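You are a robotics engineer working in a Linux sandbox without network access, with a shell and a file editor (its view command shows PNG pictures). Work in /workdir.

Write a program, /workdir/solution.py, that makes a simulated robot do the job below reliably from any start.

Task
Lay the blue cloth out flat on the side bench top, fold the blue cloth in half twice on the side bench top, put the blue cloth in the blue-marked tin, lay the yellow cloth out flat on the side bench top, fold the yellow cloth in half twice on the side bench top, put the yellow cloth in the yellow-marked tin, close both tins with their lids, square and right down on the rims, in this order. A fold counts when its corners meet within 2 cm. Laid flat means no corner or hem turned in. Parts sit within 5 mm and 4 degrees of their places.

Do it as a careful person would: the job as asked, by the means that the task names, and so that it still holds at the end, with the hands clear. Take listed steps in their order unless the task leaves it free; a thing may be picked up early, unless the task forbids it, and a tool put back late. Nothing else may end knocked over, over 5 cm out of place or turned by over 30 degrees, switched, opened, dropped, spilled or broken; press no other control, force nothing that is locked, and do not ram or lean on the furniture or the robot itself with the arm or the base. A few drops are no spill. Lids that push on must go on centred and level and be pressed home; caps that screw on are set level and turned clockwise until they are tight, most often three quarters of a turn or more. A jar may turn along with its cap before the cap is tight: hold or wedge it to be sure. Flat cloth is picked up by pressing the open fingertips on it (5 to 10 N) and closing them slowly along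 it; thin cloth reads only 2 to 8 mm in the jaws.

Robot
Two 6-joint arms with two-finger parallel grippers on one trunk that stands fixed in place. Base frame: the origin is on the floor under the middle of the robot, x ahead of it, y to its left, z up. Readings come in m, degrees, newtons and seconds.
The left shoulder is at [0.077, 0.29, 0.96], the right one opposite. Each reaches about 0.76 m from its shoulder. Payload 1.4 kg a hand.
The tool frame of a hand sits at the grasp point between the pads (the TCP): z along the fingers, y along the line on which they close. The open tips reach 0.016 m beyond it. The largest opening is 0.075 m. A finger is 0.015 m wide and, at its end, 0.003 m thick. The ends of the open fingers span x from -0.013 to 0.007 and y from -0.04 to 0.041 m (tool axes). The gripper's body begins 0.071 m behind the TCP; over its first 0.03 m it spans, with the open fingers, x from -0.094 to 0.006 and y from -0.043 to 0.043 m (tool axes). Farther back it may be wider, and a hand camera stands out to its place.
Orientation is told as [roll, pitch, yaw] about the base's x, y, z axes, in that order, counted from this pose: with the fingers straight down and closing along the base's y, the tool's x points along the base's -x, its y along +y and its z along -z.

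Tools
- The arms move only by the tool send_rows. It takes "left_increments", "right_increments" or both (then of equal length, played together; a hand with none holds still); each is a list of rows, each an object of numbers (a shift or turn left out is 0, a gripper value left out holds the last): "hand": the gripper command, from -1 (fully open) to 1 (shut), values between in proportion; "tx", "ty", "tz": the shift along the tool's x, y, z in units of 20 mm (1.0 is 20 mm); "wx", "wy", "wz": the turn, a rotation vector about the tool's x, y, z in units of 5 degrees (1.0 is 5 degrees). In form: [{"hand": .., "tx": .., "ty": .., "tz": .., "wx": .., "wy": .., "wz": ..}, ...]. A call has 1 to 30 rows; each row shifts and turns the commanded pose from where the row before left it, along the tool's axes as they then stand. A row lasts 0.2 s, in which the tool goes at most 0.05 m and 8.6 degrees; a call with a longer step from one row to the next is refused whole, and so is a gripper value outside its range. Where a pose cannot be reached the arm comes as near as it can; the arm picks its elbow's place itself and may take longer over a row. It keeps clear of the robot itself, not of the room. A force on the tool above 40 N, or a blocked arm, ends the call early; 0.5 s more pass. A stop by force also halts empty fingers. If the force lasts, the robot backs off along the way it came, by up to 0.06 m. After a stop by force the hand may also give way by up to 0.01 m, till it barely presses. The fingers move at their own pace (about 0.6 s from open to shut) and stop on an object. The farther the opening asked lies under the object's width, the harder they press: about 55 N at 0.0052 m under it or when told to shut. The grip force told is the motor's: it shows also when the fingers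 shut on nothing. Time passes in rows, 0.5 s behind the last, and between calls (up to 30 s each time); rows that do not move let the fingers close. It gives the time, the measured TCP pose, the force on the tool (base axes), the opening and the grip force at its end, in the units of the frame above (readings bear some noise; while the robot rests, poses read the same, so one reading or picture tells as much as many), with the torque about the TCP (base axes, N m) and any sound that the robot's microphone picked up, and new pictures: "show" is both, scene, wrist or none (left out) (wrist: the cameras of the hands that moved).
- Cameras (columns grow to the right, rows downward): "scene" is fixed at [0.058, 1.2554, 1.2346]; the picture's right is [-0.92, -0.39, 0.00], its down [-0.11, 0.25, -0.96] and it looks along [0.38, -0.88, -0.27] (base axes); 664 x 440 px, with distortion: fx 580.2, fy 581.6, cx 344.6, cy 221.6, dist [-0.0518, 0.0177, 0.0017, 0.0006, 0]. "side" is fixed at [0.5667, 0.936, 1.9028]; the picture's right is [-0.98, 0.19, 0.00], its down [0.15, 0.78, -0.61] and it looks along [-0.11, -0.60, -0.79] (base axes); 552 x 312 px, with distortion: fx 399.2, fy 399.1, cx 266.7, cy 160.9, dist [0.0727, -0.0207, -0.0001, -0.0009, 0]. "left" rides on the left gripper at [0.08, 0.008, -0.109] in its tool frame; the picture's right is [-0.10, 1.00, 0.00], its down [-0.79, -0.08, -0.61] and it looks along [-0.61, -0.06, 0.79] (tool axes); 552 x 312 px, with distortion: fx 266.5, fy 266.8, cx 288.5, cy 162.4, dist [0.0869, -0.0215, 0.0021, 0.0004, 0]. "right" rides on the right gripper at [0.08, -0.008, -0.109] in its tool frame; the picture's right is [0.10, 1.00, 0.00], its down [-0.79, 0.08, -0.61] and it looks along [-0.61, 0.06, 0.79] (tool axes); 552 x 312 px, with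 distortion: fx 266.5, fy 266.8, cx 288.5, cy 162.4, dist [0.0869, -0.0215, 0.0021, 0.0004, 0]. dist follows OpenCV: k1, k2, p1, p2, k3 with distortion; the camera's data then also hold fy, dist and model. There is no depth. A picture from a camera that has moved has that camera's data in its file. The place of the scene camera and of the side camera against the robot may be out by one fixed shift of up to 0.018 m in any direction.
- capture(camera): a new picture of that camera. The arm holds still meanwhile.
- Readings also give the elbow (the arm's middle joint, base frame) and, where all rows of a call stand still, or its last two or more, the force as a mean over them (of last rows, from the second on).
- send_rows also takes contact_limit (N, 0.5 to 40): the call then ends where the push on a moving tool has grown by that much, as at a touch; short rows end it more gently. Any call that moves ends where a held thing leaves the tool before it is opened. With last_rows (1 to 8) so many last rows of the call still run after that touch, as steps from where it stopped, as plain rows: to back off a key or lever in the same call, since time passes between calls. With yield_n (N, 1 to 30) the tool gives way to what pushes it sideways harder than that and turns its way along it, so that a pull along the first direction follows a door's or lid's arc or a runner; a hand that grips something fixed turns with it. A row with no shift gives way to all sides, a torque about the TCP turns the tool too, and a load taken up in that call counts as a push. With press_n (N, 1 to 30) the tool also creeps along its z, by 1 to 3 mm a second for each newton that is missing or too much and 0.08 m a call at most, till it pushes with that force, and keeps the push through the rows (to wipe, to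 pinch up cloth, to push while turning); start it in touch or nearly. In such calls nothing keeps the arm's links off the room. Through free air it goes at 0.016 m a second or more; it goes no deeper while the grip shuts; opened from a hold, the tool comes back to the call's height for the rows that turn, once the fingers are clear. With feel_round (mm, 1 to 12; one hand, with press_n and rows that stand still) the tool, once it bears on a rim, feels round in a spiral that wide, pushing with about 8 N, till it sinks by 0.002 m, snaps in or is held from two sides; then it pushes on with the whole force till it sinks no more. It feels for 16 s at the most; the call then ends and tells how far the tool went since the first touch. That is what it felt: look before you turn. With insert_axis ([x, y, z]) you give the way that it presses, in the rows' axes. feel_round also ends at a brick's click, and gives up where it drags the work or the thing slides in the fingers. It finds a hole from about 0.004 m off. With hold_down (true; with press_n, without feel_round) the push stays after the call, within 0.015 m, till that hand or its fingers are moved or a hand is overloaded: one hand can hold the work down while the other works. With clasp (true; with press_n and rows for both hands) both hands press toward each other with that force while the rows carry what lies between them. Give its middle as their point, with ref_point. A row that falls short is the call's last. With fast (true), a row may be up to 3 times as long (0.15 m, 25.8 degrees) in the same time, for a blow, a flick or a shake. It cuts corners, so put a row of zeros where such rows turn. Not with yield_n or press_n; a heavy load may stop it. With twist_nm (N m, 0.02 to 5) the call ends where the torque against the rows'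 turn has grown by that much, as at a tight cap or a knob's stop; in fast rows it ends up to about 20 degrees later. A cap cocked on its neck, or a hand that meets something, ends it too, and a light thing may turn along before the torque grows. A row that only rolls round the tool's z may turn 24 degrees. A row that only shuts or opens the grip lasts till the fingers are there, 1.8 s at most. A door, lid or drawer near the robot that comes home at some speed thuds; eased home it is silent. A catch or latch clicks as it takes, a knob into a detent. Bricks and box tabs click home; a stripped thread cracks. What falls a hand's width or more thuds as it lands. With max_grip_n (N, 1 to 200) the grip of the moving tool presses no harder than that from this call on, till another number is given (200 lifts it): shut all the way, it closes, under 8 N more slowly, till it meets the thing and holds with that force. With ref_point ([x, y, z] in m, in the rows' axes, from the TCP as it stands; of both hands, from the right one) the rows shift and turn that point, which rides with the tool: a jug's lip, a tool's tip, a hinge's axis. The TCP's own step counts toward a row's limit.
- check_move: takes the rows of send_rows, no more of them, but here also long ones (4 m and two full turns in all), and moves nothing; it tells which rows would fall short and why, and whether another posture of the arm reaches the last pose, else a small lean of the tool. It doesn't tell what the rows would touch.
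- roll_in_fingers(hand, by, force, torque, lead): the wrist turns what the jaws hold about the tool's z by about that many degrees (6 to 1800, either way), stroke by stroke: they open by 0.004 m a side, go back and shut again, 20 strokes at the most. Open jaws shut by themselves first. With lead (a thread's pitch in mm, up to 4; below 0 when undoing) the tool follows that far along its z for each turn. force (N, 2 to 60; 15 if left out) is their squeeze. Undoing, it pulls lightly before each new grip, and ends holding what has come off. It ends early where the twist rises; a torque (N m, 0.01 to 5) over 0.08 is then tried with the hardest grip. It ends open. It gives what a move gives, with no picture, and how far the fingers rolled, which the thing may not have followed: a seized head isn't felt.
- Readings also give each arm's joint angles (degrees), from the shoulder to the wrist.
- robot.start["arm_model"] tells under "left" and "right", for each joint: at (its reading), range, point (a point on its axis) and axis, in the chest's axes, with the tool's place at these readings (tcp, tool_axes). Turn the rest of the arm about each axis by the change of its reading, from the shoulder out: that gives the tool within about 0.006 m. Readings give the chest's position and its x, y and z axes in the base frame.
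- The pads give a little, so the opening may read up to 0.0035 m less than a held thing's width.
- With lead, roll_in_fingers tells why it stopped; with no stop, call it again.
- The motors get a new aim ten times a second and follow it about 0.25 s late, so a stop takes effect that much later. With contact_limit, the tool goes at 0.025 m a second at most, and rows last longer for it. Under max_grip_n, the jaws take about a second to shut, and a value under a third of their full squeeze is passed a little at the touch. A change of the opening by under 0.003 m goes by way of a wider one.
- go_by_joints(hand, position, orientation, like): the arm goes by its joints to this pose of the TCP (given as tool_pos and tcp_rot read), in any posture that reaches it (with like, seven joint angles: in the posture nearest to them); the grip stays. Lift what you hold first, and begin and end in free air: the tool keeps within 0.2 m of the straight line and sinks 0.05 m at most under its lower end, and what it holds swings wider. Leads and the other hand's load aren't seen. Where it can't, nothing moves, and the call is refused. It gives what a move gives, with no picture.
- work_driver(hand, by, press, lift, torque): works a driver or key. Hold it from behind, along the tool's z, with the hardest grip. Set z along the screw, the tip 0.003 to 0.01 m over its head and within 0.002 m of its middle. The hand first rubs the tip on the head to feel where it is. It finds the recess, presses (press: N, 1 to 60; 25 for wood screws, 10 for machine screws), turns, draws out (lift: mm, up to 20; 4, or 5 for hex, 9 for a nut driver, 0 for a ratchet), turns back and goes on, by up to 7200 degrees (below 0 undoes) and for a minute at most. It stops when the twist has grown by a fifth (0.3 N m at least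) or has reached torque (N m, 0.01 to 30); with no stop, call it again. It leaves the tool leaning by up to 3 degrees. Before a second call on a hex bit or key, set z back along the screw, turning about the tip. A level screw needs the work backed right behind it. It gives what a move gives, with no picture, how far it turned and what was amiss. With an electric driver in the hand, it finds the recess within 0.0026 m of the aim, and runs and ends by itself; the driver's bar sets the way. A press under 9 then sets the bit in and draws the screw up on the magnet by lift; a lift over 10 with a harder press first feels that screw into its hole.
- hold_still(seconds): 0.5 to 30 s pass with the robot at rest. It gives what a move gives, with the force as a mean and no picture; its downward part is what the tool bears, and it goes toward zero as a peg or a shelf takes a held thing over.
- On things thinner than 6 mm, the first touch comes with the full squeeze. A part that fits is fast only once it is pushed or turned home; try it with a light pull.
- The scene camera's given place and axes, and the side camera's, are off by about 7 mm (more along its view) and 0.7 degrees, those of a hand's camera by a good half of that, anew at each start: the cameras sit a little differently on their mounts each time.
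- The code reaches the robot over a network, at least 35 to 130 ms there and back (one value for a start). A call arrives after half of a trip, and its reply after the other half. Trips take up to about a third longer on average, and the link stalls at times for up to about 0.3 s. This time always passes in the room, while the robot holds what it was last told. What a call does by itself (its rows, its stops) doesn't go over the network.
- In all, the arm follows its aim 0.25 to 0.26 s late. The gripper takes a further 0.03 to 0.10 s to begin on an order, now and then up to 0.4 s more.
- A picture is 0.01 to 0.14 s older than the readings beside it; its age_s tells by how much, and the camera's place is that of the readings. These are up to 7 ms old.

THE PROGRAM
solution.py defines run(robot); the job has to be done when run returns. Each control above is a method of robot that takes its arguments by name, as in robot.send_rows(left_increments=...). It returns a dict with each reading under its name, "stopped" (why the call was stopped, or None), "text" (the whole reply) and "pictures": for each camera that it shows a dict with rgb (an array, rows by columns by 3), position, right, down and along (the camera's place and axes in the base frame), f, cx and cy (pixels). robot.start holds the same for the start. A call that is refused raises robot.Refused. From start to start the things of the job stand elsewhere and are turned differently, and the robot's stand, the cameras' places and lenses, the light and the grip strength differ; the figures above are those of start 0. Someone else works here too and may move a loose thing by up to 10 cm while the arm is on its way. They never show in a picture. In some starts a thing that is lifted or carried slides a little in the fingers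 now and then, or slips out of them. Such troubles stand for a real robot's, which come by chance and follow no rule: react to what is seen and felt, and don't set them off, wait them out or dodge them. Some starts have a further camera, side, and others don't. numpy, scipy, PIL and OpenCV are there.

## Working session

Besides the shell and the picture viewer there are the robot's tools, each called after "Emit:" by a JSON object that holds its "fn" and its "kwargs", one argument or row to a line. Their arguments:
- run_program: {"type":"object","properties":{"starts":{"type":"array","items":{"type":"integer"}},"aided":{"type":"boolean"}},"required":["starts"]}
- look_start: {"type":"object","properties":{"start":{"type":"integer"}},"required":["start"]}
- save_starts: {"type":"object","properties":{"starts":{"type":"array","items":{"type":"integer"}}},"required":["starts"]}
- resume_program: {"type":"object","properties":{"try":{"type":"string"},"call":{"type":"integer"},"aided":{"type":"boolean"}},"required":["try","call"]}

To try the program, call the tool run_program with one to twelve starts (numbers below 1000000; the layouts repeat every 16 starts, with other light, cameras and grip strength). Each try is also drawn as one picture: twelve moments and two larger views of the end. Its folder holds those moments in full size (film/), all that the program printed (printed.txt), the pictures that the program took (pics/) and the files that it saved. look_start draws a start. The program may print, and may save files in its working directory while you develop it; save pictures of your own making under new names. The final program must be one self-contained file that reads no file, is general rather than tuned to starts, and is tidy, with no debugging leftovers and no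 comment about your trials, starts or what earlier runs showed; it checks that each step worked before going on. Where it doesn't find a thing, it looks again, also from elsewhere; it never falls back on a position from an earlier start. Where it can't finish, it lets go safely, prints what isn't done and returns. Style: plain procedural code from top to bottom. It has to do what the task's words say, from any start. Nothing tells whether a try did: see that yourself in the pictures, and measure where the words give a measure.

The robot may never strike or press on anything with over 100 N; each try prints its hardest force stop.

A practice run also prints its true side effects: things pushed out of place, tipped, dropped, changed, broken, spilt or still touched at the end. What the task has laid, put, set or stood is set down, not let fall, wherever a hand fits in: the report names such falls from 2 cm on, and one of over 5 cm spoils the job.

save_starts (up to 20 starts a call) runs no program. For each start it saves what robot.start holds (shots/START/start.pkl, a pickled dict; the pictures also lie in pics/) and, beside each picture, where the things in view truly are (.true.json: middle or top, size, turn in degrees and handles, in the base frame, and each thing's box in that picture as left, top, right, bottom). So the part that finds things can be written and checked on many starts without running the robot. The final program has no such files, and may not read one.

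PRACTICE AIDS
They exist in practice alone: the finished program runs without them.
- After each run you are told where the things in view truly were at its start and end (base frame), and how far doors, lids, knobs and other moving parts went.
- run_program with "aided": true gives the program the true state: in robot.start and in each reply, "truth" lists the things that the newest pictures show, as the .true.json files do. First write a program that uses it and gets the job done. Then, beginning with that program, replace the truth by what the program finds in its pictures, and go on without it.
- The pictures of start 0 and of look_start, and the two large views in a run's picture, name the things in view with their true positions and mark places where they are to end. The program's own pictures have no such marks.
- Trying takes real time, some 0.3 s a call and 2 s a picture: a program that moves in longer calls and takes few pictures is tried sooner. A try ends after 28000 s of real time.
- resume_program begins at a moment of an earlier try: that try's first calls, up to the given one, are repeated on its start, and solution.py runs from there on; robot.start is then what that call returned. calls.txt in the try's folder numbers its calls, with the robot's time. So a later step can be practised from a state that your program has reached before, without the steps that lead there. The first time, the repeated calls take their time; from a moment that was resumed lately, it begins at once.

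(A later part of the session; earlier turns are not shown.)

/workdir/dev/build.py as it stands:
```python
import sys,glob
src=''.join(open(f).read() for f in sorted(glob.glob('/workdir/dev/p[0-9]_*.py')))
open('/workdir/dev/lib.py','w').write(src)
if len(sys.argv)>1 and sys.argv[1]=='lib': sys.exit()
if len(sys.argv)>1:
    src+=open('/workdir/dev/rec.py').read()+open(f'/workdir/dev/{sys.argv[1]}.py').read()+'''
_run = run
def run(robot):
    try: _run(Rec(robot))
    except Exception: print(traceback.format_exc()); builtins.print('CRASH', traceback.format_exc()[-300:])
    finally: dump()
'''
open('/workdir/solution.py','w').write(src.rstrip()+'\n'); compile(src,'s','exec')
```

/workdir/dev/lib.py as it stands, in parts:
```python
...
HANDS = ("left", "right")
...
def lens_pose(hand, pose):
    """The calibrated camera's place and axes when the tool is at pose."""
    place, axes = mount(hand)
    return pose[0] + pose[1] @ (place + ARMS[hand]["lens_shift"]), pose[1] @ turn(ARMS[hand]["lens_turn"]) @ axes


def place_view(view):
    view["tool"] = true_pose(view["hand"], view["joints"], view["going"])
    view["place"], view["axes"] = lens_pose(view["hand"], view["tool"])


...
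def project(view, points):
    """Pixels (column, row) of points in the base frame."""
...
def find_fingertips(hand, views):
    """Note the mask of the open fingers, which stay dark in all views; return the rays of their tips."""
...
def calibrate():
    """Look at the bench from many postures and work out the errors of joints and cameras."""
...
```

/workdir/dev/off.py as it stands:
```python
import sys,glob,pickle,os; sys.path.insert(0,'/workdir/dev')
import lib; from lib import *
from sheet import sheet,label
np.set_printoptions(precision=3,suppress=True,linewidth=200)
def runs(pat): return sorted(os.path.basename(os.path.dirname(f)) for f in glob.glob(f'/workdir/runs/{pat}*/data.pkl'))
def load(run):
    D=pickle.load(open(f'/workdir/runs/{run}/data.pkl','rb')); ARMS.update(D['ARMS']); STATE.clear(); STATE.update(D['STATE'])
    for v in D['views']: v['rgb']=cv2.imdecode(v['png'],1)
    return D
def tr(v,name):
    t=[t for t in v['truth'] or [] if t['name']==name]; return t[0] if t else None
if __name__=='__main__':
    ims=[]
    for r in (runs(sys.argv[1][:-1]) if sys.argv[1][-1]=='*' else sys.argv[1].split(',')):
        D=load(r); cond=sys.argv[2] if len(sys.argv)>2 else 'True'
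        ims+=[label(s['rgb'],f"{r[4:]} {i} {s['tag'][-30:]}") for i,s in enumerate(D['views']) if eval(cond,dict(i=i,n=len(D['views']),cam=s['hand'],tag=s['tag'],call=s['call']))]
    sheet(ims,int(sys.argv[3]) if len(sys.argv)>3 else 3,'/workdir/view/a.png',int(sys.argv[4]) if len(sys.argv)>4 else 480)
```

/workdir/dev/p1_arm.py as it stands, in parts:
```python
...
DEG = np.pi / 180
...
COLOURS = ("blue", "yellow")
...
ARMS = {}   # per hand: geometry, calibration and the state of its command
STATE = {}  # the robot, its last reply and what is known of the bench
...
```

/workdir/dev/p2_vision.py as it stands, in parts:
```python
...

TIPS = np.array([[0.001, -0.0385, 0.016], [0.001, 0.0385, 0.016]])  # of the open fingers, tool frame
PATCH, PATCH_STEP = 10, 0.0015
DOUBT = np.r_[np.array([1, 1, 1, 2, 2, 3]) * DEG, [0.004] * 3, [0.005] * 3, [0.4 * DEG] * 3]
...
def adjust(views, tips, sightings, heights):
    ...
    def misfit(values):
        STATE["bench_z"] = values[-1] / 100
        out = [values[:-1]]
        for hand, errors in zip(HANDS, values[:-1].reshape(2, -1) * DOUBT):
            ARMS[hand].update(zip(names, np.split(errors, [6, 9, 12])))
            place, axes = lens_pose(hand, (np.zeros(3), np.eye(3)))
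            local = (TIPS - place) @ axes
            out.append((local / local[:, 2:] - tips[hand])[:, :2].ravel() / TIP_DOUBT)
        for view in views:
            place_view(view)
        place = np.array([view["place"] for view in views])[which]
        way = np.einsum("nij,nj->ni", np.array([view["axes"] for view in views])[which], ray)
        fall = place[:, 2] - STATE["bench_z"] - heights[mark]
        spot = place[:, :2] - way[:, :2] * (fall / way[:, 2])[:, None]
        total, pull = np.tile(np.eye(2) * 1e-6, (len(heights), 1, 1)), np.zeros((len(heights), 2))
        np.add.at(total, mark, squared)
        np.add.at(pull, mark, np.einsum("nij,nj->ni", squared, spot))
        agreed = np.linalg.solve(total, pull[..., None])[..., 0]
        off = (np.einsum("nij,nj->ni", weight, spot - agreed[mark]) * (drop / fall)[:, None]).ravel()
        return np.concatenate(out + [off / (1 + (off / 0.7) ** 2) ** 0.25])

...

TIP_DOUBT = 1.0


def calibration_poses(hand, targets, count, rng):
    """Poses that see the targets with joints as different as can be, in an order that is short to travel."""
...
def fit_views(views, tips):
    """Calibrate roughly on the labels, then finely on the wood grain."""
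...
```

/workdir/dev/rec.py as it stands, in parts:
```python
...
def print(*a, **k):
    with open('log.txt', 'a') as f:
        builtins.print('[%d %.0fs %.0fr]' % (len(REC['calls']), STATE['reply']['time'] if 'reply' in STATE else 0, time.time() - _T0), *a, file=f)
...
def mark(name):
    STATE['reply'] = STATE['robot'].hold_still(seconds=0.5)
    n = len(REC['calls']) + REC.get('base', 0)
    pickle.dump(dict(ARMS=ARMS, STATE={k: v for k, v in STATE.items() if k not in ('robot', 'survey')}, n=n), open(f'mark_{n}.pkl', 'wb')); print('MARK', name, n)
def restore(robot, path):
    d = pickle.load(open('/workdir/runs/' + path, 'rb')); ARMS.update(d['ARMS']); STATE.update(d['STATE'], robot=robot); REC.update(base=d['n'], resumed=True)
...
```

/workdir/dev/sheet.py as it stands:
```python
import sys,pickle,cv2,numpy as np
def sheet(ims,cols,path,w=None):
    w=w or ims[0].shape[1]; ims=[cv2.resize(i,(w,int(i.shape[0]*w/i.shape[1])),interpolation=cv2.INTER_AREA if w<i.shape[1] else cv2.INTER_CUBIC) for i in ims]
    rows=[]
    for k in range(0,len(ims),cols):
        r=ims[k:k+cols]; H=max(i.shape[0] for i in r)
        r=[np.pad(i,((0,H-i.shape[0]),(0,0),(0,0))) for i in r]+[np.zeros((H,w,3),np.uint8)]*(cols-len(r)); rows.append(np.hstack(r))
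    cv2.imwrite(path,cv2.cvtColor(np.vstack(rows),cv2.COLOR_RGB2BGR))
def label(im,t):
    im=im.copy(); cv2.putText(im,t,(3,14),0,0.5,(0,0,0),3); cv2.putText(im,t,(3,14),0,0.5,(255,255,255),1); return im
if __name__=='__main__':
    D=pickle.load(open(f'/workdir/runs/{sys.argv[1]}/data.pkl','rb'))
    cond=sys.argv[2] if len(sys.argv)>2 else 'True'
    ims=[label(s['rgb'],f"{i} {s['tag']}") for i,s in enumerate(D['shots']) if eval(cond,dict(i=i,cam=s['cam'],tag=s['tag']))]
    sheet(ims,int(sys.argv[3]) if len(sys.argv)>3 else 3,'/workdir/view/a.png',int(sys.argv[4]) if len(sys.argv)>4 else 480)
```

Emit:
{"fn": "run_program", "kwargs": {
  "starts": [0,1,3,4,6,15],
  "aided": true
}}

```text
start 0: the program ran to its end; ended at 206 s after 104 calls; force stops 0; side effects: none; picture: runs/005_start0/film.png
truly, at the start (base frame, m): blue cloth middle [0.391, 0.293, 0.744], its own corners [[0.364, 0.39, 0.733], [0.393, 0.325, 0.731], [0.427, 0.254, 0.742], [0.334, 0.336, 0.731]], 29% lying open; side bench top top [0.534, -0.04, 0.73], turned -90.0 degrees; blue-marked tin top [0.404, -0.22, 0.733], turned -90.0 degrees; yellow cloth middle [0.631, 0.311, 0.746], its own corners [[0.539, 0.385, 0.738], [0.576, 0.339, 0.731], [0.733, 0.276, 0.731], [0.698, 0.356, 0.732]], 30% lying open; yellow-marked tin top [0.586, -0.22, 0.733], turned -90.0 degrees; square tin lid middle [0.395, -0.431, 0.747], turned -93.0 degrees; square tin lid middle [0.638, -0.43, 0.747], turned 92.0 degrees; strapped tin pair middle [0.495, -0.22, 0.75], turned -90.0 degrees
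truly, at the end (base frame, m): blue cloth middle [0.391, 0.293, 0.744], its own corners [[0.364, 0.39, 0.733], [0.393, 0.325, 0.731], [0.427, 0.254, 0.742], [0.334, 0.336, 0.731]], 29% lying open; side bench top top [0.534, -0.04, 0.73], turned -90.0 degrees; blue-marked tin top [0.404, -0.22, 0.733], turned -90.0 degrees; yellow cloth middle [0.631, 0.311, 0.746], its own corners [[0.539, 0.385, 0.738], [0.576, 0.339, 0.731], [0.733, 0.276, 0.731], [0.698, 0.356, 0.732]], 30% lying open; yellow-marked tin top [0.586, -0.22, 0.733], turned -90.0 degrees; square tin lid middle [0.395, -0.431, 0.747], turned -93.0 degrees; square tin lid middle [0.638, -0.43, 0.747], turned 92.0 degrees; strapped tin pair middle [0.495, -0.22, 0.75], turned -90.0 degrees

start 1: the program ran to its end; ended at 203 s after 104 calls; force stops 0; side effects: none; picture: runs/005_start1/film.png
truly, at the start (base frame, m): blue cloth middle [0.357, 0.35, 0.745], its own corners [[0.324, 0.455, 0.731], [0.368, 0.383, 0.731], [0.375, 0.291, 0.76], [0.292, 0.393, 0.731]], 31% lying open; side bench top top [0.534, 0.01, 0.73], turned -90.0 degrees; blue-marked tin top [0.404, -0.17, 0.733], turned -90.0 degrees; yellow cloth middle [0.638, 0.291, 0.746], its own corners [[0.534, 0.35, 0.735], [0.576, 0.297, 0.731], [0.74, 0.247, 0.731], [0.714, 0.344, 0.731]], 32% lying open; yellow-marked tin top [0.586, -0.17, 0.733], turned -90.0 degrees; square tin lid middle [0.395, -0.374, 0.747], turned -80.0 degrees; square tin lid middle [0.666, -0.364, 0.747], turned -92.0 degrees; strapped tin pair middle [0.495, -0.17, 0.75], turned -90.0 degrees
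truly, at the end (base frame, m): blue cloth middle [0.357, 0.35, 0.745], its own corners [[0.324, 0.455, 0.731], [0.368, 0.383, 0.731], [0.375, 0.291, 0.76], [0.292, 0.393, 0.731]], 31% lying open; side bench top top [0.534, 0.01, 0.73], turned -90.0 degrees; blue-marked tin top [0.404, -0.17, 0.733], turned -90.0 degrees; yellow cloth middle [0.638, 0.291, 0.746], its own corners [[0.534, 0.35, 0.735], [0.576, 0.297, 0.731], [0.74, 0.247, 0.731], [0.714, 0.344, 0.731]], 32% lying open; yellow-marked tin top [0.586, -0.17, 0.733], turned -90.0 degrees; square tin lid middle [0.395, -0.374, 0.747], turned -80.0 degrees; square tin lid middle [0.666, -0.364, 0.747], turned -92.0 degrees; strapped tin pair middle [0.495, -0.17, 0.75], turned -90.0 degrees

start 3: the program ran to its end; ended at 194 s after 104 calls; force stops 0; side effects: none; picture: runs/005_start3/film.png
truly, at the start (base frame, m): blue cloth middle [0.424, 0.277, 0.746], its own corners [[0.38, 0.375, 0.731], [0.444, 0.299, 0.731], [0.45, 0.131, 0.749], [0.364, 0.331, 0.731]], 36% lying open; side bench top top [0.534, -0.04, 0.73], turned -90.0 degrees; blue-marked tin top [0.404, -0.22, 0.733], turned -90.0 degrees; yellow cloth middle [0.658, 0.287, 0.741], its own corners [[0.542, 0.34, 0.734], [0.587, 0.294, 0.731], [0.758, 0.257, 0.731], [0.744, 0.356, 0.731]], 39% lying open; yellow-marked tin top [0.586, -0.22, 0.733], turned -90.0 degrees; square tin lid middle [0.422, -0.431, 0.747], turned -99.0 degrees; square tin lid middle [0.666, -0.428, 0.747], turned -169.0 degrees; strapped tin pair middle [0.495, -0.22, 0.75], turned -90.0 degrees
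truly, at the end (base frame, m): blue cloth middle [0.424, 0.277, 0.746], its own corners [[0.38, 0.375, 0.731], [0.444, 0.299, 0.731], [0.45, 0.131, 0.749], [0.364, 0.331, 0.731]], 36% lying open; side bench top top [0.534, -0.04, 0.73], turned -90.0 degrees; blue-marked tin top [0.404, -0.22, 0.733], turned -90.0 degrees; yellow cloth middle [0.658, 0.287, 0.741], its own corners [[0.542, 0.34, 0.734], [0.587, 0.294, 0.731], [0.758, 0.257, 0.731], [0.744, 0.356, 0.731]], 39% lying open; yellow-marked tin top [0.586, -0.22, 0.733], turned -90.0 degrees; square tin lid middle [0.422, -0.431, 0.747], turned -99.0 degrees; square tin lid middle [0.666, -0.428, 0.747], turned -169.0 degrees; strapped tin pair middle [0.495, -0.22, 0.75], turned -90.0 degrees

start 4: the program ran to its end; ended at 195 s after 106 calls; force stops 0; side effects: none; picture: runs/005_start4/film.png
truly, at the start (base frame, m): blue cloth middle [0.264, 0.274, 0.744], its own corners [[0.217, 0.357, 0.731], [0.272, 0.301, 0.731], [0.297, 0.221, 0.746], [0.225, 0.326, 0.731]], 30% lying open; side bench top top [0.434, 0.01, 0.73], turned -90.0 degrees; blue-marked tin top [0.304, -0.17, 0.733], turned -90.0 degrees; yellow cloth middle [0.51, 0.283, 0.744], its own corners [[0.408, 0.342, 0.732], [0.432, 0.307, 0.731], [0.611, 0.282, 0.731], [0.588, 0.325, 0.732]], 27% lying open; yellow-marked tin top [0.486, -0.17, 0.733], turned -90.0 degrees; square tin lid middle [0.279, -0.377, 0.747], turned -93.0 degrees; square tin lid middle [0.581, -0.374, 0.747], turned -97.0 degrees; strapped tin pair middle [0.395, -0.17, 0.75], turned -90.0 degrees
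truly, at the end (base frame, m): blue cloth middle [0.264, 0.274, 0.744], its own corners [[0.217, 0.357, 0.731], [0.272, 0.301, 0.731], [0.297, 0.221, 0.746], [0.225, 0.326, 0.731]], 30% lying open; side bench top top [0.434, 0.01, 0.73], turned -90.0 degrees; blue-marked tin top [0.304, -0.17, 0.733], turned -90.0 degrees; yellow cloth middle [0.51, 0.283, 0.744], its own corners [[0.408, 0.342, 0.732], [0.432, 0.307, 0.731], [0.611, 0.282, 0.731], [0.588, 0.325, 0.732]], 27% lying open; yellow-marked tin top [0.486, -0.17, 0.733], turned -90.0 degrees; square tin lid middle [0.279, -0.377, 0.747], turned -93.0 degrees; square tin lid middle [0.581, -0.374, 0.747], turned -97.0 degrees; strapped tin pair middle [0.395, -0.17, 0.75], turned -90.0 degrees

start 6: the program ran to its end; ended at 195 s after 106 calls; force stops 0; side effects: none; picture: runs/005_start6/film.png
truly, at the start (base frame, m): blue cloth middle [0.386, 0.224, 0.745], its own corners [[0.341, 0.307, 0.731], [0.382, 0.243, 0.731], [0.387, 0.202, 0.757], [0.324, 0.278, 0.731]], 31% lying open; side bench top top [0.534, -0.14, 0.73], turned -90.0 degrees; blue-marked tin top [0.404, -0.32, 0.733], turned -90.0 degrees; yellow cloth middle [0.571, 0.174, 0.748], its own corners [[0.51, 0.262, 0.731], [0.531, 0.204, 0.731], [0.648, 0.132, 0.733], [0.535, 0.2, 0.758]], 21% lying open; yellow-marked tin top [0.586, -0.32, 0.733], turned -90.0 degrees; square tin lid middle [0.398, -0.525, 0.747], turned -80.0 degrees; square tin lid middle [0.645, -0.525, 0.747], turned -100.0 degrees; strapped tin pair middle [0.495, -0.32, 0.75], turned -90.0 degrees
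truly, at the end (base frame, m): blue cloth middle [0.386, 0.224, 0.745], its own corners [[0.341, 0.307, 0.731], [0.382, 0.243, 0.731], [0.387, 0.202, 0.757], [0.324, 0.278, 0.731]], 31% lying open; side bench top top [0.534, -0.14, 0.73], turned -90.0 degrees; blue-marked tin top [0.404, -0.32, 0.733], turned -90.0 degrees; yellow cloth middle [0.571, 0.174, 0.748], its own corners [[0.51, 0.262, 0.731], [0.531, 0.204, 0.731], [0.648, 0.132, 0.733], [0.535, 0.2, 0.758]], 21% lying open; yellow-marked tin top [0.586, -0.32, 0.733], turned -90.0 degrees; square tin lid middle [0.398, -0.525, 0.747], turned -80.0 degrees; square tin lid middle [0.645, -0.525, 0.747], turned -100.0 degrees; strapped tin pair middle [0.495, -0.32, 0.75], turned -90.0 degrees

start 15: the program ran to its end; ended at 193 s after 104 calls; force stops 0; side effects: none; picture: runs/005_start15/film.png
truly, at the start (base frame, m): blue cloth middle [0.36, 0.285, 0.745], its own corners [[0.453, 0.33, 0.772], [0.318, 0.325, 0.771], [0.284, 0.214, 0.731], [0.431, 0.184, 0.763]], 47% lying open; side bench top top [0.484, -0.04, 0.73], turned -90.0 degrees; blue-marked tin top [0.354, -0.22, 0.733], turned -90.0 degrees; yellow cloth middle [0.518, 0.298, 0.745], its own corners [[0.416, 0.367, 0.731], [0.454, 0.3, 0.73], [0.615, 0.268, 0.731], [0.578, 0.354, 0.731]], 32% lying open; yellow-marked tin top [0.536, -0.22, 0.733], turned -90.0 degrees; square tin lid middle [0.339, -0.428, 0.747], turned -82.0 degrees; square tin lid middle [0.587, -0.415, 0.747], turned -88.0 degrees; strapped tin pair middle [0.445, -0.22, 0.75], turned -90.0 degrees
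truly, at the end (base frame, m): blue cloth middle [0.36, 0.285, 0.745], its own corners [[0.453, 0.33, 0.772], [0.318, 0.325, 0.771], [0.284, 0.214, 0.731], [0.431, 0.184, 0.763]], 47% lying open; side bench top top [0.484, -0.04, 0.73], turned -90.0 degrees; blue-marked tin top [0.354, -0.22, 0.733], turned -90.0 degrees; yellow cloth middle [0.518, 0.298, 0.745], its own corners [[0.416, 0.367, 0.731], [0.454, 0.3, 0.73], [0.615, 0.268, 0.731], [0.578, 0.354, 0.731]], 32% lying open; yellow-marked tin top [0.536, -0.22, 0.733], turned -90.0 degrees; square tin lid middle [0.339, -0.428, 0.747], turned -82.0 degrees; square tin lid middle [0.587, -0.415, 0.747], turned -88.0 degrees; strapped tin pair middle [0.445, -0.22, 0.75], turned -90.0 degrees
```

```bash
cd /workdir; tail -n 30 runs/005*/log.txt | cut -c1-220
```

```text
==> runs/005_start0/log.txt <==
[60 100s 149r] calibrated on 740 sightings, misfit 0.24, bench top at 0.730
[60 100s 149r] True cpu 27.720400046
[60 100s 149r] left [ 0.498 -0.292  0.036  0.562  1.232 -0.743] [ 2.017  1.689 -0.023] [-9.264 -3.041  5.775] [-0.027 -0.024  0.021]
[60 100s 149r] right [ 0.807 -0.454 -0.264 -1.076  1.338  3.33 ] [-2.016 -1.689  0.024] [-1.118 -1.424 -1.476] [ 0.323 -0.445  0.08 ]
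[60 100s 149r] blue [-0.607  1.774]
[60 100s 149r] yellow [-0.339  2.525]
[62 130s 162r] MARK cal 62
[68 141s 170r] left track [-5.733 -2.159  3.647] [ 0.286  3.422 -1.497] [-1.118  0.527 -2.349] 3 tilt 0 touch tip z [-0.482 -0.017 -3.138] [-0.08, 0.32, 4.67]
[75 152s 177r] left track [-3.083  2.395  7.095] [ -7.513   1.874 -10.706] [-1.553 -0.975 -1.087] 3 tilt 25 touch tip z [-2.575  1.156 -2.905] [-3.14, 1.13, 4.94]
[83 167s 188r] right track [-0.18  -2.255 -0.048] [-1.525 -1.629  0.253] [ 0.375 -0.439 -0.824] 3 tilt 0 touch tip z [-0.691  0.104 -1.649] [-0.3, -1.05, 6.85]
[90 177s 194r] right track [ 1.506  1.409 12.311] [-10.388  -4.292 -10.428] [-0.682 -1.087 -3.011] 3 tilt 23 touch tip z [5.033 0.153 3.384] [-0.3, 0.2, 1.01]

==> runs/005_start1/log.txt <==
[60 98s 154r] calibrated on 622 sightings, misfit 0.30, bench top at 0.726
[60 98s 154r] True cpu 26.592390453
[60 98s 154r] left [-0.125 -0.568  0.693  0.128  0.435  1.669] [0.228 0.765 2.524] [3.93  4.003 0.971] [ 1.08  -0.494 -0.022]
[60 98s 154r] right [ 0.43  -0.18   0.387  2.437 -0.224  1.053] [-0.229 -0.765 -2.524] [-1.088 -6.987  0.716] [-0.155 -0.379  0.117]
[60 98s 154r] blue [-16.815   4.317]
[60 98s 154r] yellow [-17.466   5.452]
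[62 128s 167r] MARK cal 62
[68 139s 174r] left track [ 1.955 -0.472  1.63 ] [-1.799  1.765 -2.168] [-0.601  1.112 -1.411] 3 tilt 0 touch tip z [ 1.113 -1.079  3.124] [-0.32, 0.77, 6.82]
[75 149s 181r] left track [-2.063  2.335  5.998] [-3.501  1.657 -2.598] [-1.517  1.724 -2.118] 3 tilt 16 touch tip z [-1.928 -0.804  1.85 ] [-4.03, 2.51, 4.03]
[83 165s 190r] right track [ 1.145 -4.205  3.411] [-1.329 -0.672 -1.822] [2.999 2.493 6.655] 3 tilt 1 touch tip z [-1.645 -2.901 -3.045] [-1.58, -1.34, 5.74]
[90 176s 196r] right track [-23.375 -19.624 -30.058] [-0.257  0.612 -8.22 ] [0.646 1.393 3.367] 3 tilt 23 touch tip z [-4.803 -3.198 -3.142] [-1.35, -0.81, 5.36]

==> runs/005_start15/log.txt <==
[60 93s 138r] calibrated on 1213 sightings, misfit 0.22, bench top at 0.735
[60 93s 138r] True cpu 25.498000423
[60 93s 138r] left [ 0.287 -0.901  0.002  3.393 -0.592  0.532] [ 3.259  0.292 -1.141] [ 0.195  5.391 -6.152] [ 0.065 -0.315 -0.065]
[60 93s 138r] right [ 1.758 -0.706 -0.376 -0.197  0.789 -0.503] [-3.259 -0.291  1.142] [ 1.537  0.109 -2.317] [ 0.07   0.34  -0.012]
[60 93s 138r] blue [-5.984  7.27 ]
[60 93s 138r] yellow [-6.383  9.32 ]
[62 121s 151r] MARK cal 62
[68 132s 158r] left track [-0.518 -2.474 -1.669] [-2.423  5.506 -0.065] [ 0.974 -1.063  1.769] 3 tilt 0 touch tip z [ 0.109 -1.06  -4.187] [0.7, -0.45, 4.6]
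[75 142s 165r] left track [-0.356  0.242  5.839] [-10.987   7.452 -23.106] [ -4.8     3.749 -10.447] 3 tilt 15 touch tip z [ 3.578 -2.21  -0.227] [0.84, -0.07, 1.31]
[83 156s 178r] right track [-1.964 -4.292  0.927] [ 2.046 -0.973 -0.524] [-0.47   0.069 -1.681] 3 tilt 1 touch tip z [ 2.783  3.103 -3.229] [-0.03, -0.17, 4.41]
[90 166s 186r] right track [-4.402 -1.901  4.358] [-1.512 -0.724 -1.026] [-0.05   0.451 -2.742] 3 tilt 13 touch tip z [4.856 3.298 2.194] [0.28, 0.37, 0.8]

==> runs/005_start3/log.txt <==
[60 92s 138r] calibrated on 1216 sightings, misfit 0.19, bench top at 0.730
[60 92s 138r] True cpu 25.105105886
[60 92s 138r] left [ 0.504 -0.931  0.478  2.501 -1.086  1.944] [ 2.837  0.534 -1.999] [-5.669  1.815  6.475] [ 0.041 -0.044  0.004]
[60 92s 138r] right [ 1.405 -0.864  0.541 -2.036 -0.403  0.309] [-2.837 -0.534  2.001] [ 1.055 -2.044 -1.938] [-0.115  0.309  0.033]
[60 92s 138r] blue [-1.758  9.162]
[60 92s 138r] yellow [-0.358 14.082]
[62 120s 153r] MARK cal 62
[68 131s 159r] left track [ 1.593 -0.792  4.927] [-0.635  1.001 -0.972] [0.949 0.469 0.568] 3 tilt 1 touch tip z [ 2.235 -1.781 -1.885] [1.53, -0.59, 3.69]
[75 142s 168r] left track [-3.539  6.608  2.433] [ -5.717   1.067 -16.628] [10.996 -6.896 27.428] 3 tilt 21 touch tip z [-12.963   7.768  -1.587] [-2.53, 1.82, 10.09]
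[83 157s 177r] right track [-1.403 -2.641  1.132] [ 0.429  0.755 -0.583] [-0.258 -0.237  1.707] 3 tilt 1 touch tip z [ 3.103  1.486 -0.491] [0.02, 0.12, 5.88]
[90 166s 183r] right track [-7.127 -8.992 -1.428] [-5.481 -3.043 -8.362] [1.662 0.568 3.857] 3 tilt 22 touch tip z [ 0.327  0.846 -0.038] [0.5, -0.65, 5.51]

==> runs/005_start4/log.txt <==
[63 94s 146r] calibrated on 1352 sightings, misfit 0.25, bench top at 0.732
[63 94s 146r] True cpu 26.784529092
[63 94s 146r] left [ 0.368 -0.895  0.703  1.612  0.709  2.713] [ 2.192 -1.936 -0.017] [-1.847  2.266 -0.341] [-0.21   0.134  0.015]
[63 94s 146r] right [ 0.865 -0.812  0.505 -0.239  1.118 -1.565] [-2.192  1.936  0.018] [-4.338 -0.746  4.663] [-0.268 -0.036 -0.014]
[63 94s 146r] blue [-7.29  0.99]
[63 94s 146r] yellow [-7.915  3.16 ]
[65 124s 161r] MARK cal 65
[71 134s 166r] left track [-1.433 -0.756  0.903] [0.589 0.645 0.472] [-1.628  1.069 -1.285] 3 tilt 0 touch tip z [ 1.633 -0.499 -2.404] [-0.1, 0.31, 7.63]
[78 144s 172r] left track [-3.708  0.727  4.059] [-4.363  1.31  -0.048] [-1.729  2.37  -4.093] 3 tilt 1 touch tip z [ 6.178 -3.018 -3.51 ] [0.55, -0.14, 1.25]
[85 158s 180r] right track [-1.841 -5.967  2.089] [-1.171 -2.016 -0.703] [ 0.022  0.19  -0.962] 2 tilt 0 touch tip z [ 1.104  1.713 -2.463] [0.14, -0.39, 7.27]
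[92 168s 186r] right track [ 0.659 -3.201  1.159] [-4.902 -1.673 -4.848] [-1.735 -1.747 -1.972] 3 tilt 8 touch tip z [-0.471  1.287 -3.621] [-0.7, -0.81, 1.99]

==> runs/005_start6/log.txt <==
[60 91s 146r] calibrated on 1194 sightings, misfit 0.25, bench top at 0.726
[60 91s 146r] True cpu 25.474742106
[60 91s 146r] left [ 0.403 -0.756  0.485 -2.673  0.293 -2.299] [ 2.469  2.133 -0.481] [ 3.685  0.454 -1.981] [ 0.58  -0.725 -0.044]
[60 91s 146r] right [ 1.007 -0.59   0.192 -4.321  1.18   2.   ] [-2.469 -2.133  0.482] [-8.389 -3.46  12.089] [-0.722 -0.253  0.091]
[60 91s 146r] blue [13.226  0.682]
[60 91s 146r] yellow [12.169  1.959]
[62 120s 161r] MARK cal 62
[68 132s 167r] left track [-11.359  10.132  -9.385] [-7.426  5.343 -1.849] [-0.842  0.995 -5.585] 3 tilt 17 touch tip z [ 2.643 -3.962  2.79 ] [0.34, -0.26, 2.71]
[75 141s 172r] left track [-12.306  12.016 -16.248] [ -3.986  -0.797 -10.405] [-0.099  1.861  1.52 ] 3 tilt 43 touch tip z [ 5.106 -6.091  2.866] [-1.59, 1.12, 0.77]
[84 157s 182r] right track [-6.    -4.721 -0.57 ] [ 2.652 -0.513 -0.675] [ 0.324  0.136 -0.26 ] 3 tilt 0 touch tip z [ 0.261  1.504 -1.033] [0.06, -0.58, 7.01]
[91 167s 187r] right track [-27.547  -8.643 -34.527] [ 6.658 -1.091 15.906] [-1.704  1.129  0.464] 3 tilt 13 touch tip z [-3.213 -0.385 -2.133] [-0.3, 0.01, 4.86]
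```

```bash
cd /workdir
python3 - <<'EOF'
import sys; sys.path.insert(0,'/workdir/dev')
from off import *
ims=[];L={0:[],1:[]}
for r in runs('005'):
    D=load(r)
    for h in HANDS:
        V=[v for v in D['views'] if v['hand']==h and 'calib' in v['tag']]
        for v in V: place_view(v)
        t=find_fingertips(h,V); pl,ax=lens_pose(h,(np.zeros(3),np.eye(3)))
        w=t@ax.T; P=pl+w*((0.016-pl[2])/w[:,2])[:,None]; print(r,h,P[:,:2].ravel()*1e3, (P[1,1]-P[0,1])*1e3)
        for k in (0,1):
            v=V[5]; u=project(v,v['tool'][0]+v['tool'][1]@P[k]); c=u.astype(int)
            im=cv2.resize(np.mean([x['rgb'] for x in V],0).astype(np.uint8)[c[1]-10:c[1]+20,c[0]-15:c[0]+15],(120,120),interpolation=cv2.INTER_NEAREST); cv2.circle(im,tuple(((u-c+[15.5,10.5])*4).astype(int)),1,(255,0,0),-1); ims.append(im)
sheet(ims,12,'view/b.png')
EOF
python3 dev/off.py '005*' "tag in ('blue','yellow') and i in (n-6,n-4,n-3,n-1)" 4 480
```

```text
005_start0 left [  2.377 -40.38    2.486  40.596] 80.97607334958663
005_start0 right [  3.638 -41.086   3.426  40.384] 81.47047739002468
005_start1 left [ 14.129 -33.061  15.017  44.831] 77.89216883012124
005_start1 right [  4.47  -40.337   4.493  39.238] 79.57525825805783
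005_start15 left [  4.403 -40.605   4.984  40.328] 80.93295376501722
005_start15 right [  2.338 -40.679   1.208  41.11 ] 81.78822222360728
005_start3 left [  4.361 -39.934   4.145  40.848] 80.78148282925818
005_start3 right [  4.062 -40.102   3.579  40.752] 80.85396680712762
005_start4 left [  3.16  -39.751   3.44   40.545] 80.29553745708051
005_start4 right [  3.25  -40.51    2.441  39.945] 80.45511743045773
005_start6 left [  5.713 -39.201   5.482  40.133] 79.33359634075127
005_start6 right [  4.327 -40.875   4.584  39.373] 80.24814097361354
```

View /workdir/view/b.png

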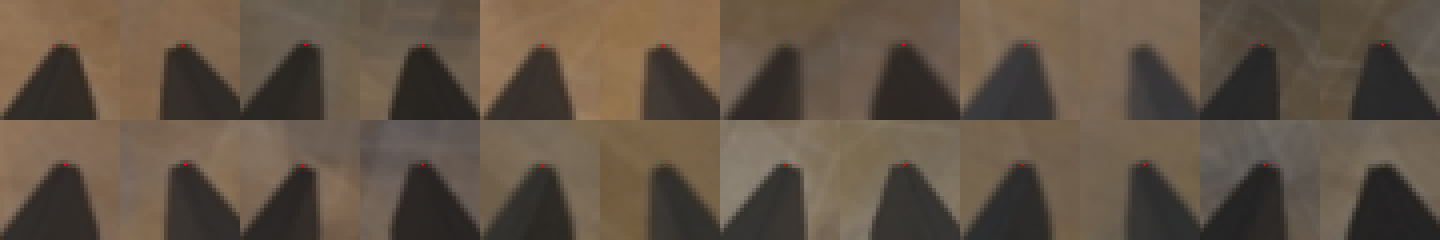

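View /workdir/view/a.png

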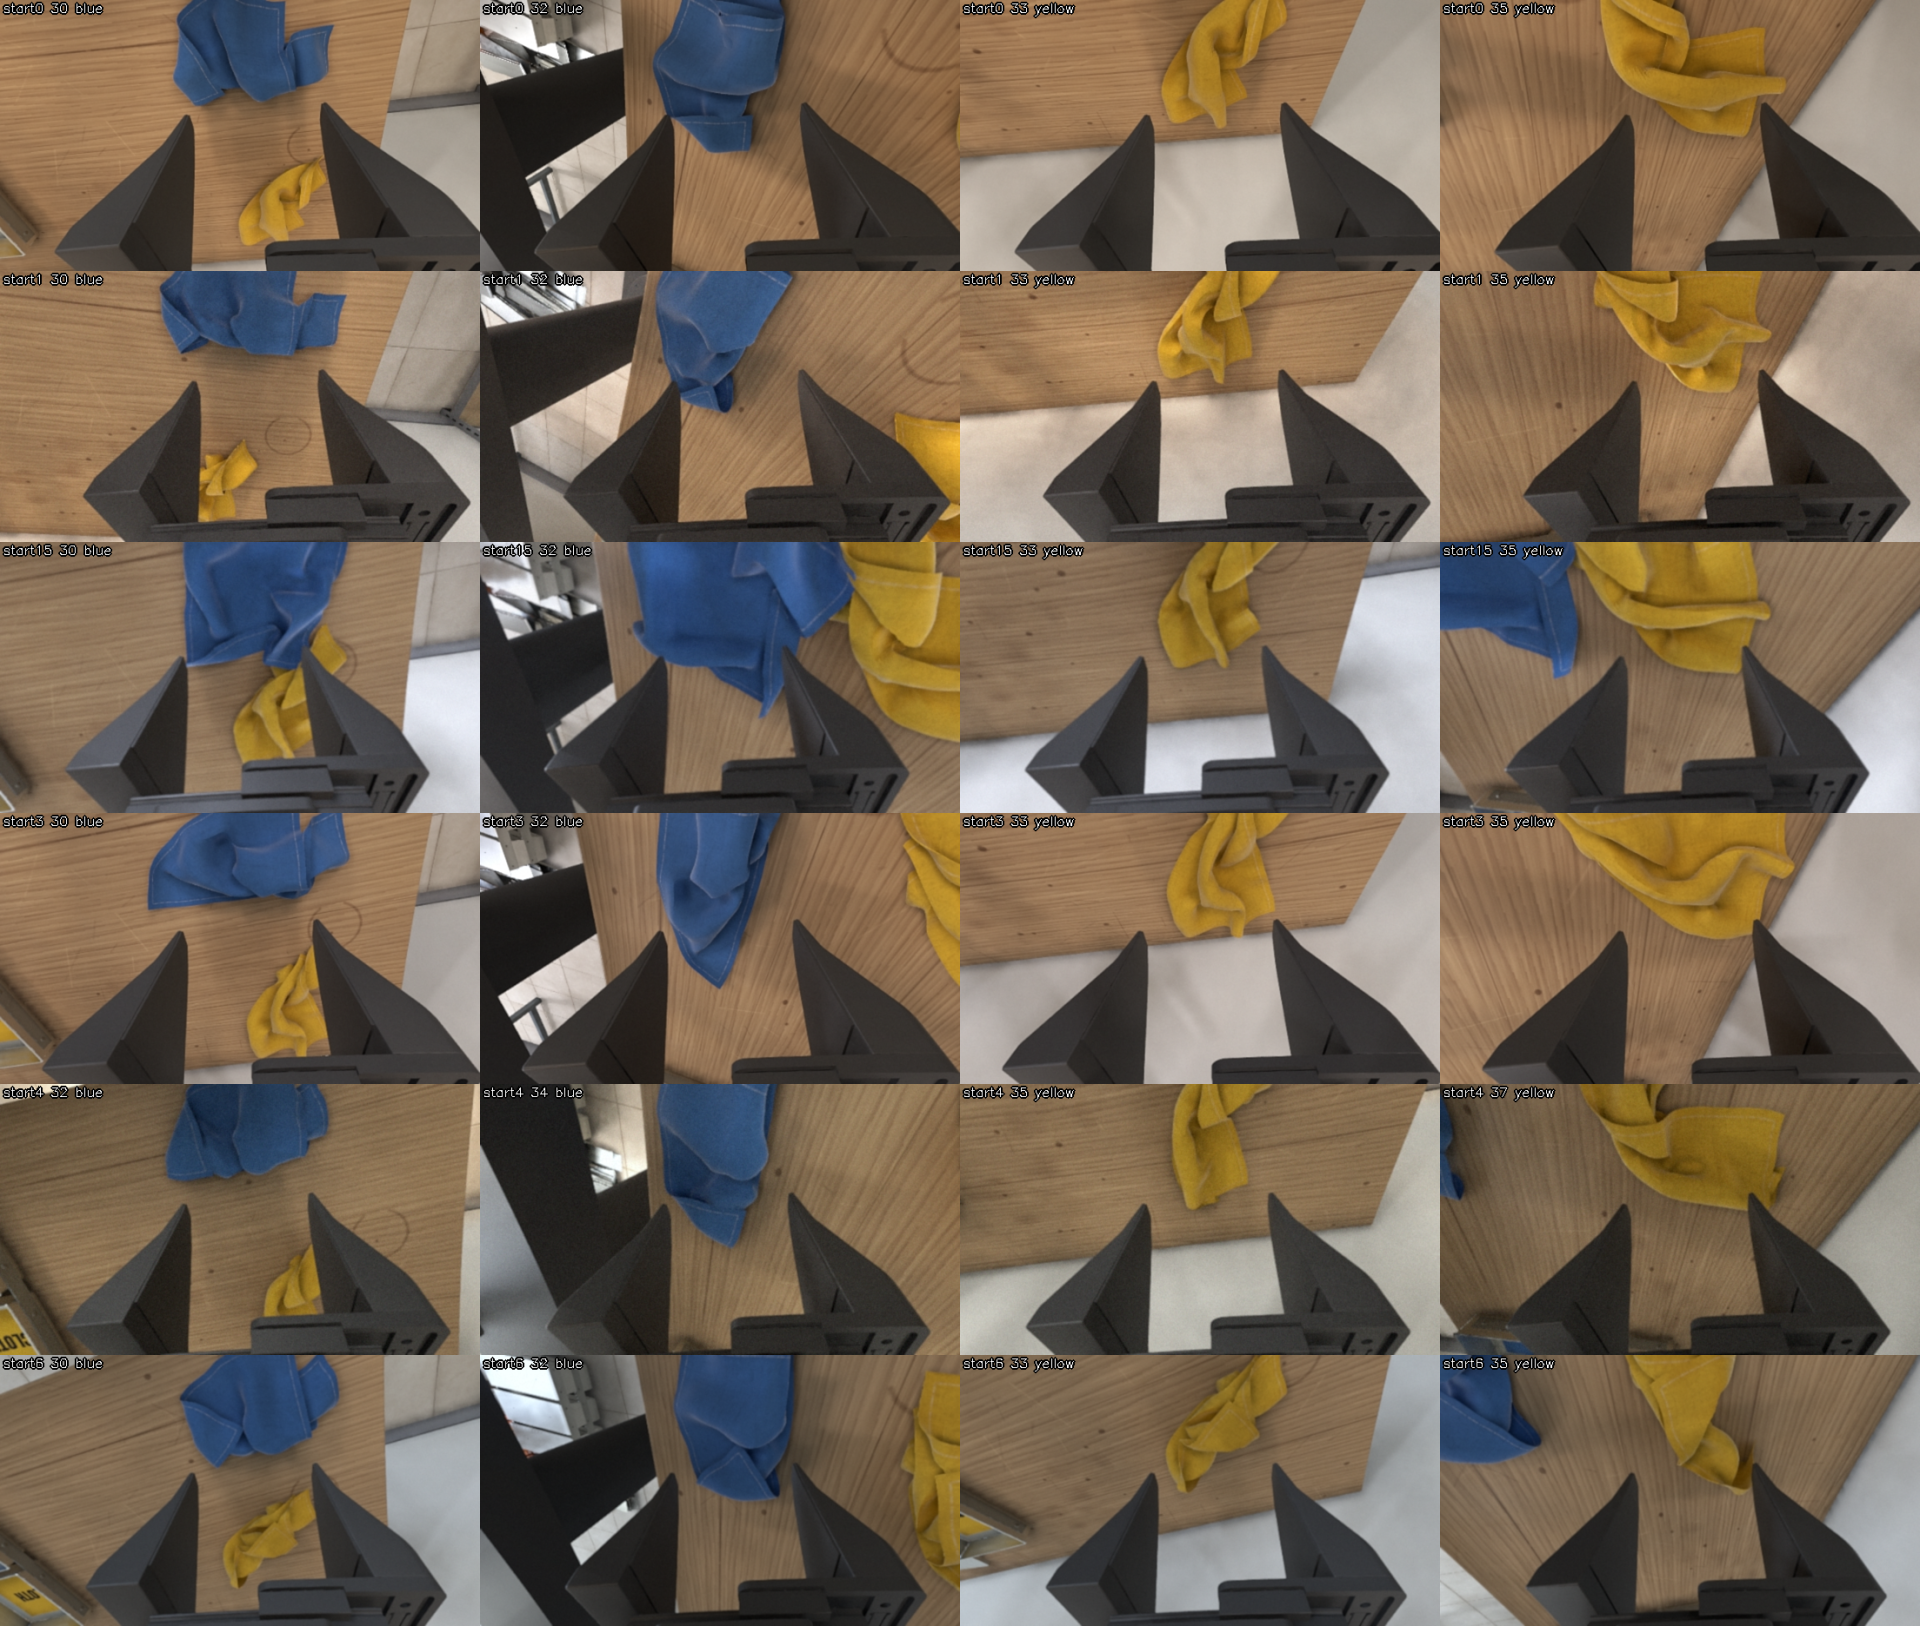

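```bash
cd /workdir; python3 - <<'EOF'
import sys,json; sys.path.insert(0,'/workdir/dev')
from off import *
def chroma(rgb):
    r,g,b=np.moveaxis(np.log(cv2.GaussianBlur(rgb.astype(np.float32),(0,0),0.8)+4),2,0); return r-g,g-b
ims=[]
for r in runs('005'):
    D=load(r)
    for h in HANDS:
        a,b=chroma(np.vstack([v['rgb'] for v in D['views'] if v['hand']==h]))
        H=np.histogram2d(a.ravel(),b.ravel(),[130,290],[[-.8,.5+.0],[-.8,2.1]])[0] if 0 else np.histogram2d(a.ravel(),b.ravel(),[160,300],[[-.9,.7],[-.8,2.2]])[0]
        im=cv2.cvtColor(np.clip(np.log1p(H)*25,0,255).astype(np.uint8),cv2.COLOR_GRAY2RGB); im[90,::4]=(255,0,0); im[::4,80]=(255,0,0); im[::4,150]=(0,255,0); im[::4,165]=(255,255,0)
        ims.append(label(im,r+h))
sheet(ims,4,'view/a.png')
for s in range(16):
    st=pickle.load(open(f'shots/{s}/start.pkl','rb')); o=[]
    for h in HANDS:
        a,b=chroma(st['pictures'][h]['rgb']); m=(a+b>.45)&(b<1); o.append((np.median(a[m]),np.median(b[m])))
    print(s,np.round(o,2).ravel(),end=' | ')
EOF
```

```text
0 [0.26 0.34 0.25 0.34] | 1 [0.24 0.32 0.26 0.3 ] | 2 [0.19 0.29 0.21 0.29] | 3 [0.24 0.29 0.26 0.29] | 4 [0.2  0.31 0.2  0.28] | 5 [0.2  0.27 0.19 0.28] | 6 [0.19 0.27 0.21 0.26] | 7 [0.22 0.25 0.24 0.24] | 8 [0.29 0.37 0.27 0.33] | 9 [0.24 0.3  0.2  0.32] | 10 [0.26 0.28 0.24 0.33] | 11 [0.22 0.28 0.22 0.27] | 12 [0.32 0.4  0.26 0.32] | 13 [0.27 0.31 0.22 0.26] | 14 [0.2  0.26 0.25 0.25] | 15 [0.21 0.27 0.21 0.26] | 
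```

View /workdir/view/a.png

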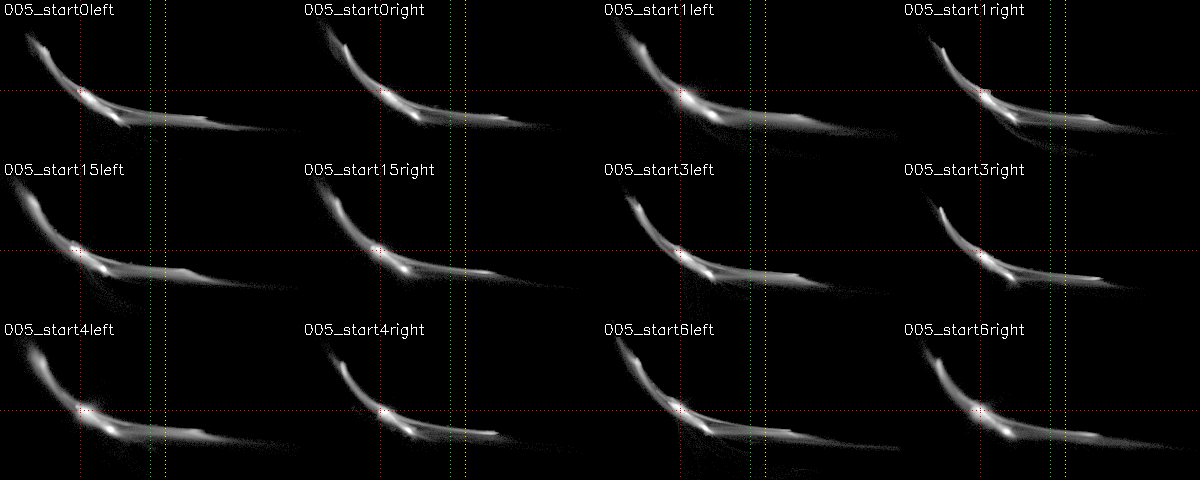

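```bash
cd /workdir; python3 - <<'EOF'
import re
s=open('dev/p2_vision.py').read()
s=s.replace("[[0.001, -0.0385, 0.016], [0.001, 0.0385, 0.016]]","[[0.005, -0.0395, 0.014], [0.005, 0.0395, 0.014]]").replace("TIP_DOUBT = 1.0\n\n\n","").replace("/ TIP_DOUBT","/ 0.0015")
open('dev/p2_vision.py','w').write(s)
EOF
python3 dev/build.py lib; cat > dev/t_cal.py <<'EOF'
from off import *
lib.DOUBT[6:9]=float(sys.argv[1])
for r in runs('005'):
    D=load(r); V=[v for v in D['views'] if 'calib' in v['tag']]
    for h in HANDS: ARMS[h].update(offset=np.zeros(6),shift=np.zeros(3),lens_shift=np.zeros(3),lens_turn=np.zeros(3))
    for v in V: place_view(v)
    tips={h:find_fingertips(h,[v for v in V if v['hand']==h]) for h in HANDS}
    print(r,end=' '); fit_views(V,tips)
    for h in HANDS: print('  ',h[0],np.round(ARMS[h]['offset']/DEG,1),np.round(ARMS[h]['shift']*1e3,1),np.round(ARMS[h]['lens_shift']*1e3,1),np.round(ARMS[h]['lens_turn']/DEG,1))
    T={t['name']:t for v in V for t in v['truth']}
    print('  ',[np.round((STATE['tins'][c]-T[c+'-marked tin']['top'][:2])*1e3,1) for c in COLOURS])
EOF
export OMP_NUM_THREADS=1; cd dev; python3 t_cal.py 0.015 > /tmp/a.txt & python3 t_cal.py 0.0005; wait; cat /tmp/a.txt
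```

```text
005_start0 calibrated on 1092 sightings, misfit 0.25, bench top at 0.732
   l [ 1.  -0.8  0.4  0.7  1.4 -1.1] [ 0.   0.7 -0.4] [-8.3 -3.6  7.3] [-0.2 -0.3 -0. ]
   r [ 1.5 -0.3 -0.7 -0.6  1.4  3.4] [-0.  -0.7  0.4] [-1.3 -0.6 -0.2] [ 0.4 -0.6  0.1]
   [array([1.2, 5. ]), array([-0.1,  8. ])]
005_start1 calibrated on 965 sightings, misfit 0.25, bench top at 0.728
   l [-0.8 -0.4  0.5  0.1  0.4  1.2] [-0.   0.   0.1] [-4.4 -2.9 -3.7] [ 0.5 -0.4  0.2]
   r [-0.4  0.3 -0.1  2.6 -0.1  1. ] [ 0.  -0.  -0.1] [-1.2 -5.9 -1. ] [-0.  -0.2  0.3]
   [array([-14.8,   0. ]), array([-15.4,  -2.3])]
005_start15 calibrated on 1180 sightings, misfit 0.25, bench top at 0.734
   l [ 1.  -0.8  0.3  3.  -0.6  0.3] [ 0.1  0.  -0.2] [-1.3  5.3 -6. ] [-0.  -0.1  0.1]
   r [ 2.3 -0.9 -0.2 -0.3  0.7 -0.1] [-0.1 -0.   0.2] [ 2.2 -0.2  0.3] [ 0.1  0.1 -0.4]
   [array([-3.1, 10.6]), array([-4.1, 15.3])]
005_start3 calibrated on 1139 sightings, misfit 0.20, bench top at 0.729
   l [ 1.1 -0.8  0.7  2.2 -1.   2.2] [ 0.1  0.1 -0.3] [-6.3  0.8  6.7] [-0.   0.  -0.2]
   r [ 1.9 -0.8  0.3 -1.8 -0.4  0.6] [-0.1 -0.1  0.3] [ 0.7 -2.5 -1.4] [-0.1  0.3 -0.2]
   [array([ 0.1, 13. ]), array([ 0.8, 19.7])]
005_start4 calibrated on 1322 sightings, misfit 0.26, bench top at 0.733
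   l [ 0.6 -1.1  0.8  1.7  0.7  2.7] [ 0.1 -0.7  0. ] [-1.2  1.5 -0.2] [-0.3  0.  -0. ]
   r [ 1.3 -1.1  0.6 -0.2  1.1 -1.3] [-0.1  0.7 -0. ] [-3.5 -0.4  5.1] [-0.2 -0.2 -0.2]
   [array([-6.7,  2.7]), array([-6.8,  5.7])]
005_start6 calibrated on 1152 sightings, misfit 0.26, bench top at 0.726
   l [ 0.9 -0.5  0.3 -2.5  0.2 -2. ] [ 0.1  0.2 -0.2] [ 2.8 -0.4 -3.8] [ 0.6 -0.6 -0.3]
   r [ 1.4 -0.5  0.  -4.2  1.2  1.7] [-0.1 -0.2  0.2] [-8.8 -2.  11.6] [-0.6 -0.2  0.4]
   [array([15.4,  4.9]), array([14.4,  7.4])]
005_start0 calibrated on 1145 sightings, misfit 0.22, bench top at 0.732
   l [-0.1 -1.1  0.4  0.7  1.4 -1.1] [ 4.8  3.2 -2.1] [-8.2 -3.7  7.3] [-0.2 -0.3 -0.1]
   r [ 0.7 -0.4 -0.3 -1.1  1.3  3.4] [-4.8 -3.2  2.1] [-1.6 -0.5 -0.1] [ 0.5 -0.5  0.1]
   [array([-2.8, -1.4]), array([-4. , -1.1])]
005_start1 calibrated on 1028 sightings, misfit 0.25, bench top at 0.728
   l [-0.5 -0.4  0.5  0.1  0.4  1.2] [-2.1  0.7  0.5] [-4.4 -2.8 -3.8] [ 0.5 -0.4  0.2]
   r [ 0.   0.2  0.   2.7 -0.1  1. ] [ 2.1 -0.7 -0.5] [-1.4 -5.9 -0.7] [-0.  -0.2  0.3]
   [array([-13.9,   1.1]), array([-14.2,   0.8])]
005_start15 calibrated on 1231 sightings, misfit 0.27, bench top at 0.735
   l [-0.7 -0.9  0.1  3.2 -0.6  0.3] [ 8.8  0.2 -1.2] [-1.1  5.4 -6. ] [-0.  -0.1  0.1]
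   r [ 0.7 -0.9 -0.1 -0.4  0.7 -0.1] [-8.8 -0.2  1.2] [ 2.1 -0.3  0.3] [ 0.1  0.1 -0.4]
   [array([-9.5,  1.7]), array([-10.2,   1.9])]
005_start3 calibrated on 1228 sightings, misfit 0.20, bench top at 0.729
   l [-0.3 -0.9  0.6  2.4 -1.1  2.2] [ 6.7  0.4 -2. ] [-6.2  0.7  6.7] [-0.   0.  -0.3]
   r [ 0.7 -0.8  0.6 -2.1 -0.4  0.6] [-6.7 -0.4  2. ] [ 0.7 -2.5 -1.5] [-0.1  0.3 -0.2]
   [array([-4.5,  5.2]), array([-3.7,  7.7])]
005_start4 calibrated on 1345 sightings, misfit 0.26, bench top at 0.733
   l [-0.3 -1.   0.7  1.6  0.7  2.7] [ 5.3 -2.1  0.2] [-1.3  1.5 -0.1] [-0.3  0.  -0. ]
   r [ 0.2 -0.9  0.5 -0.1  1.1 -1.3] [-5.3  2.1 -0.2] [-3.5 -0.5  5.4] [-0.2 -0.2 -0.3]
   [array([-9.5, -0.6]), array([-9.7, -1.5])]
005_start6 calibrated on 1207 sightings, misfit 0.28, bench top at 0.727
   l [-0.3 -0.7  0.3 -2.5  0.2 -2.1] [ 6.3  1.6 -1. ] [ 2.7 -0.4 -3.8] [ 0.6 -0.6 -0.3]
   r [ 0.3 -0.5  0.1 -4.3  1.2  1.7] [-6.3 -1.6  1. ] [-8.9 -2.  11.6] [-0.6 -0.2  0.4]
   [array([ 9.4, -3.1]), array([ 7.9, -3.4])]
```

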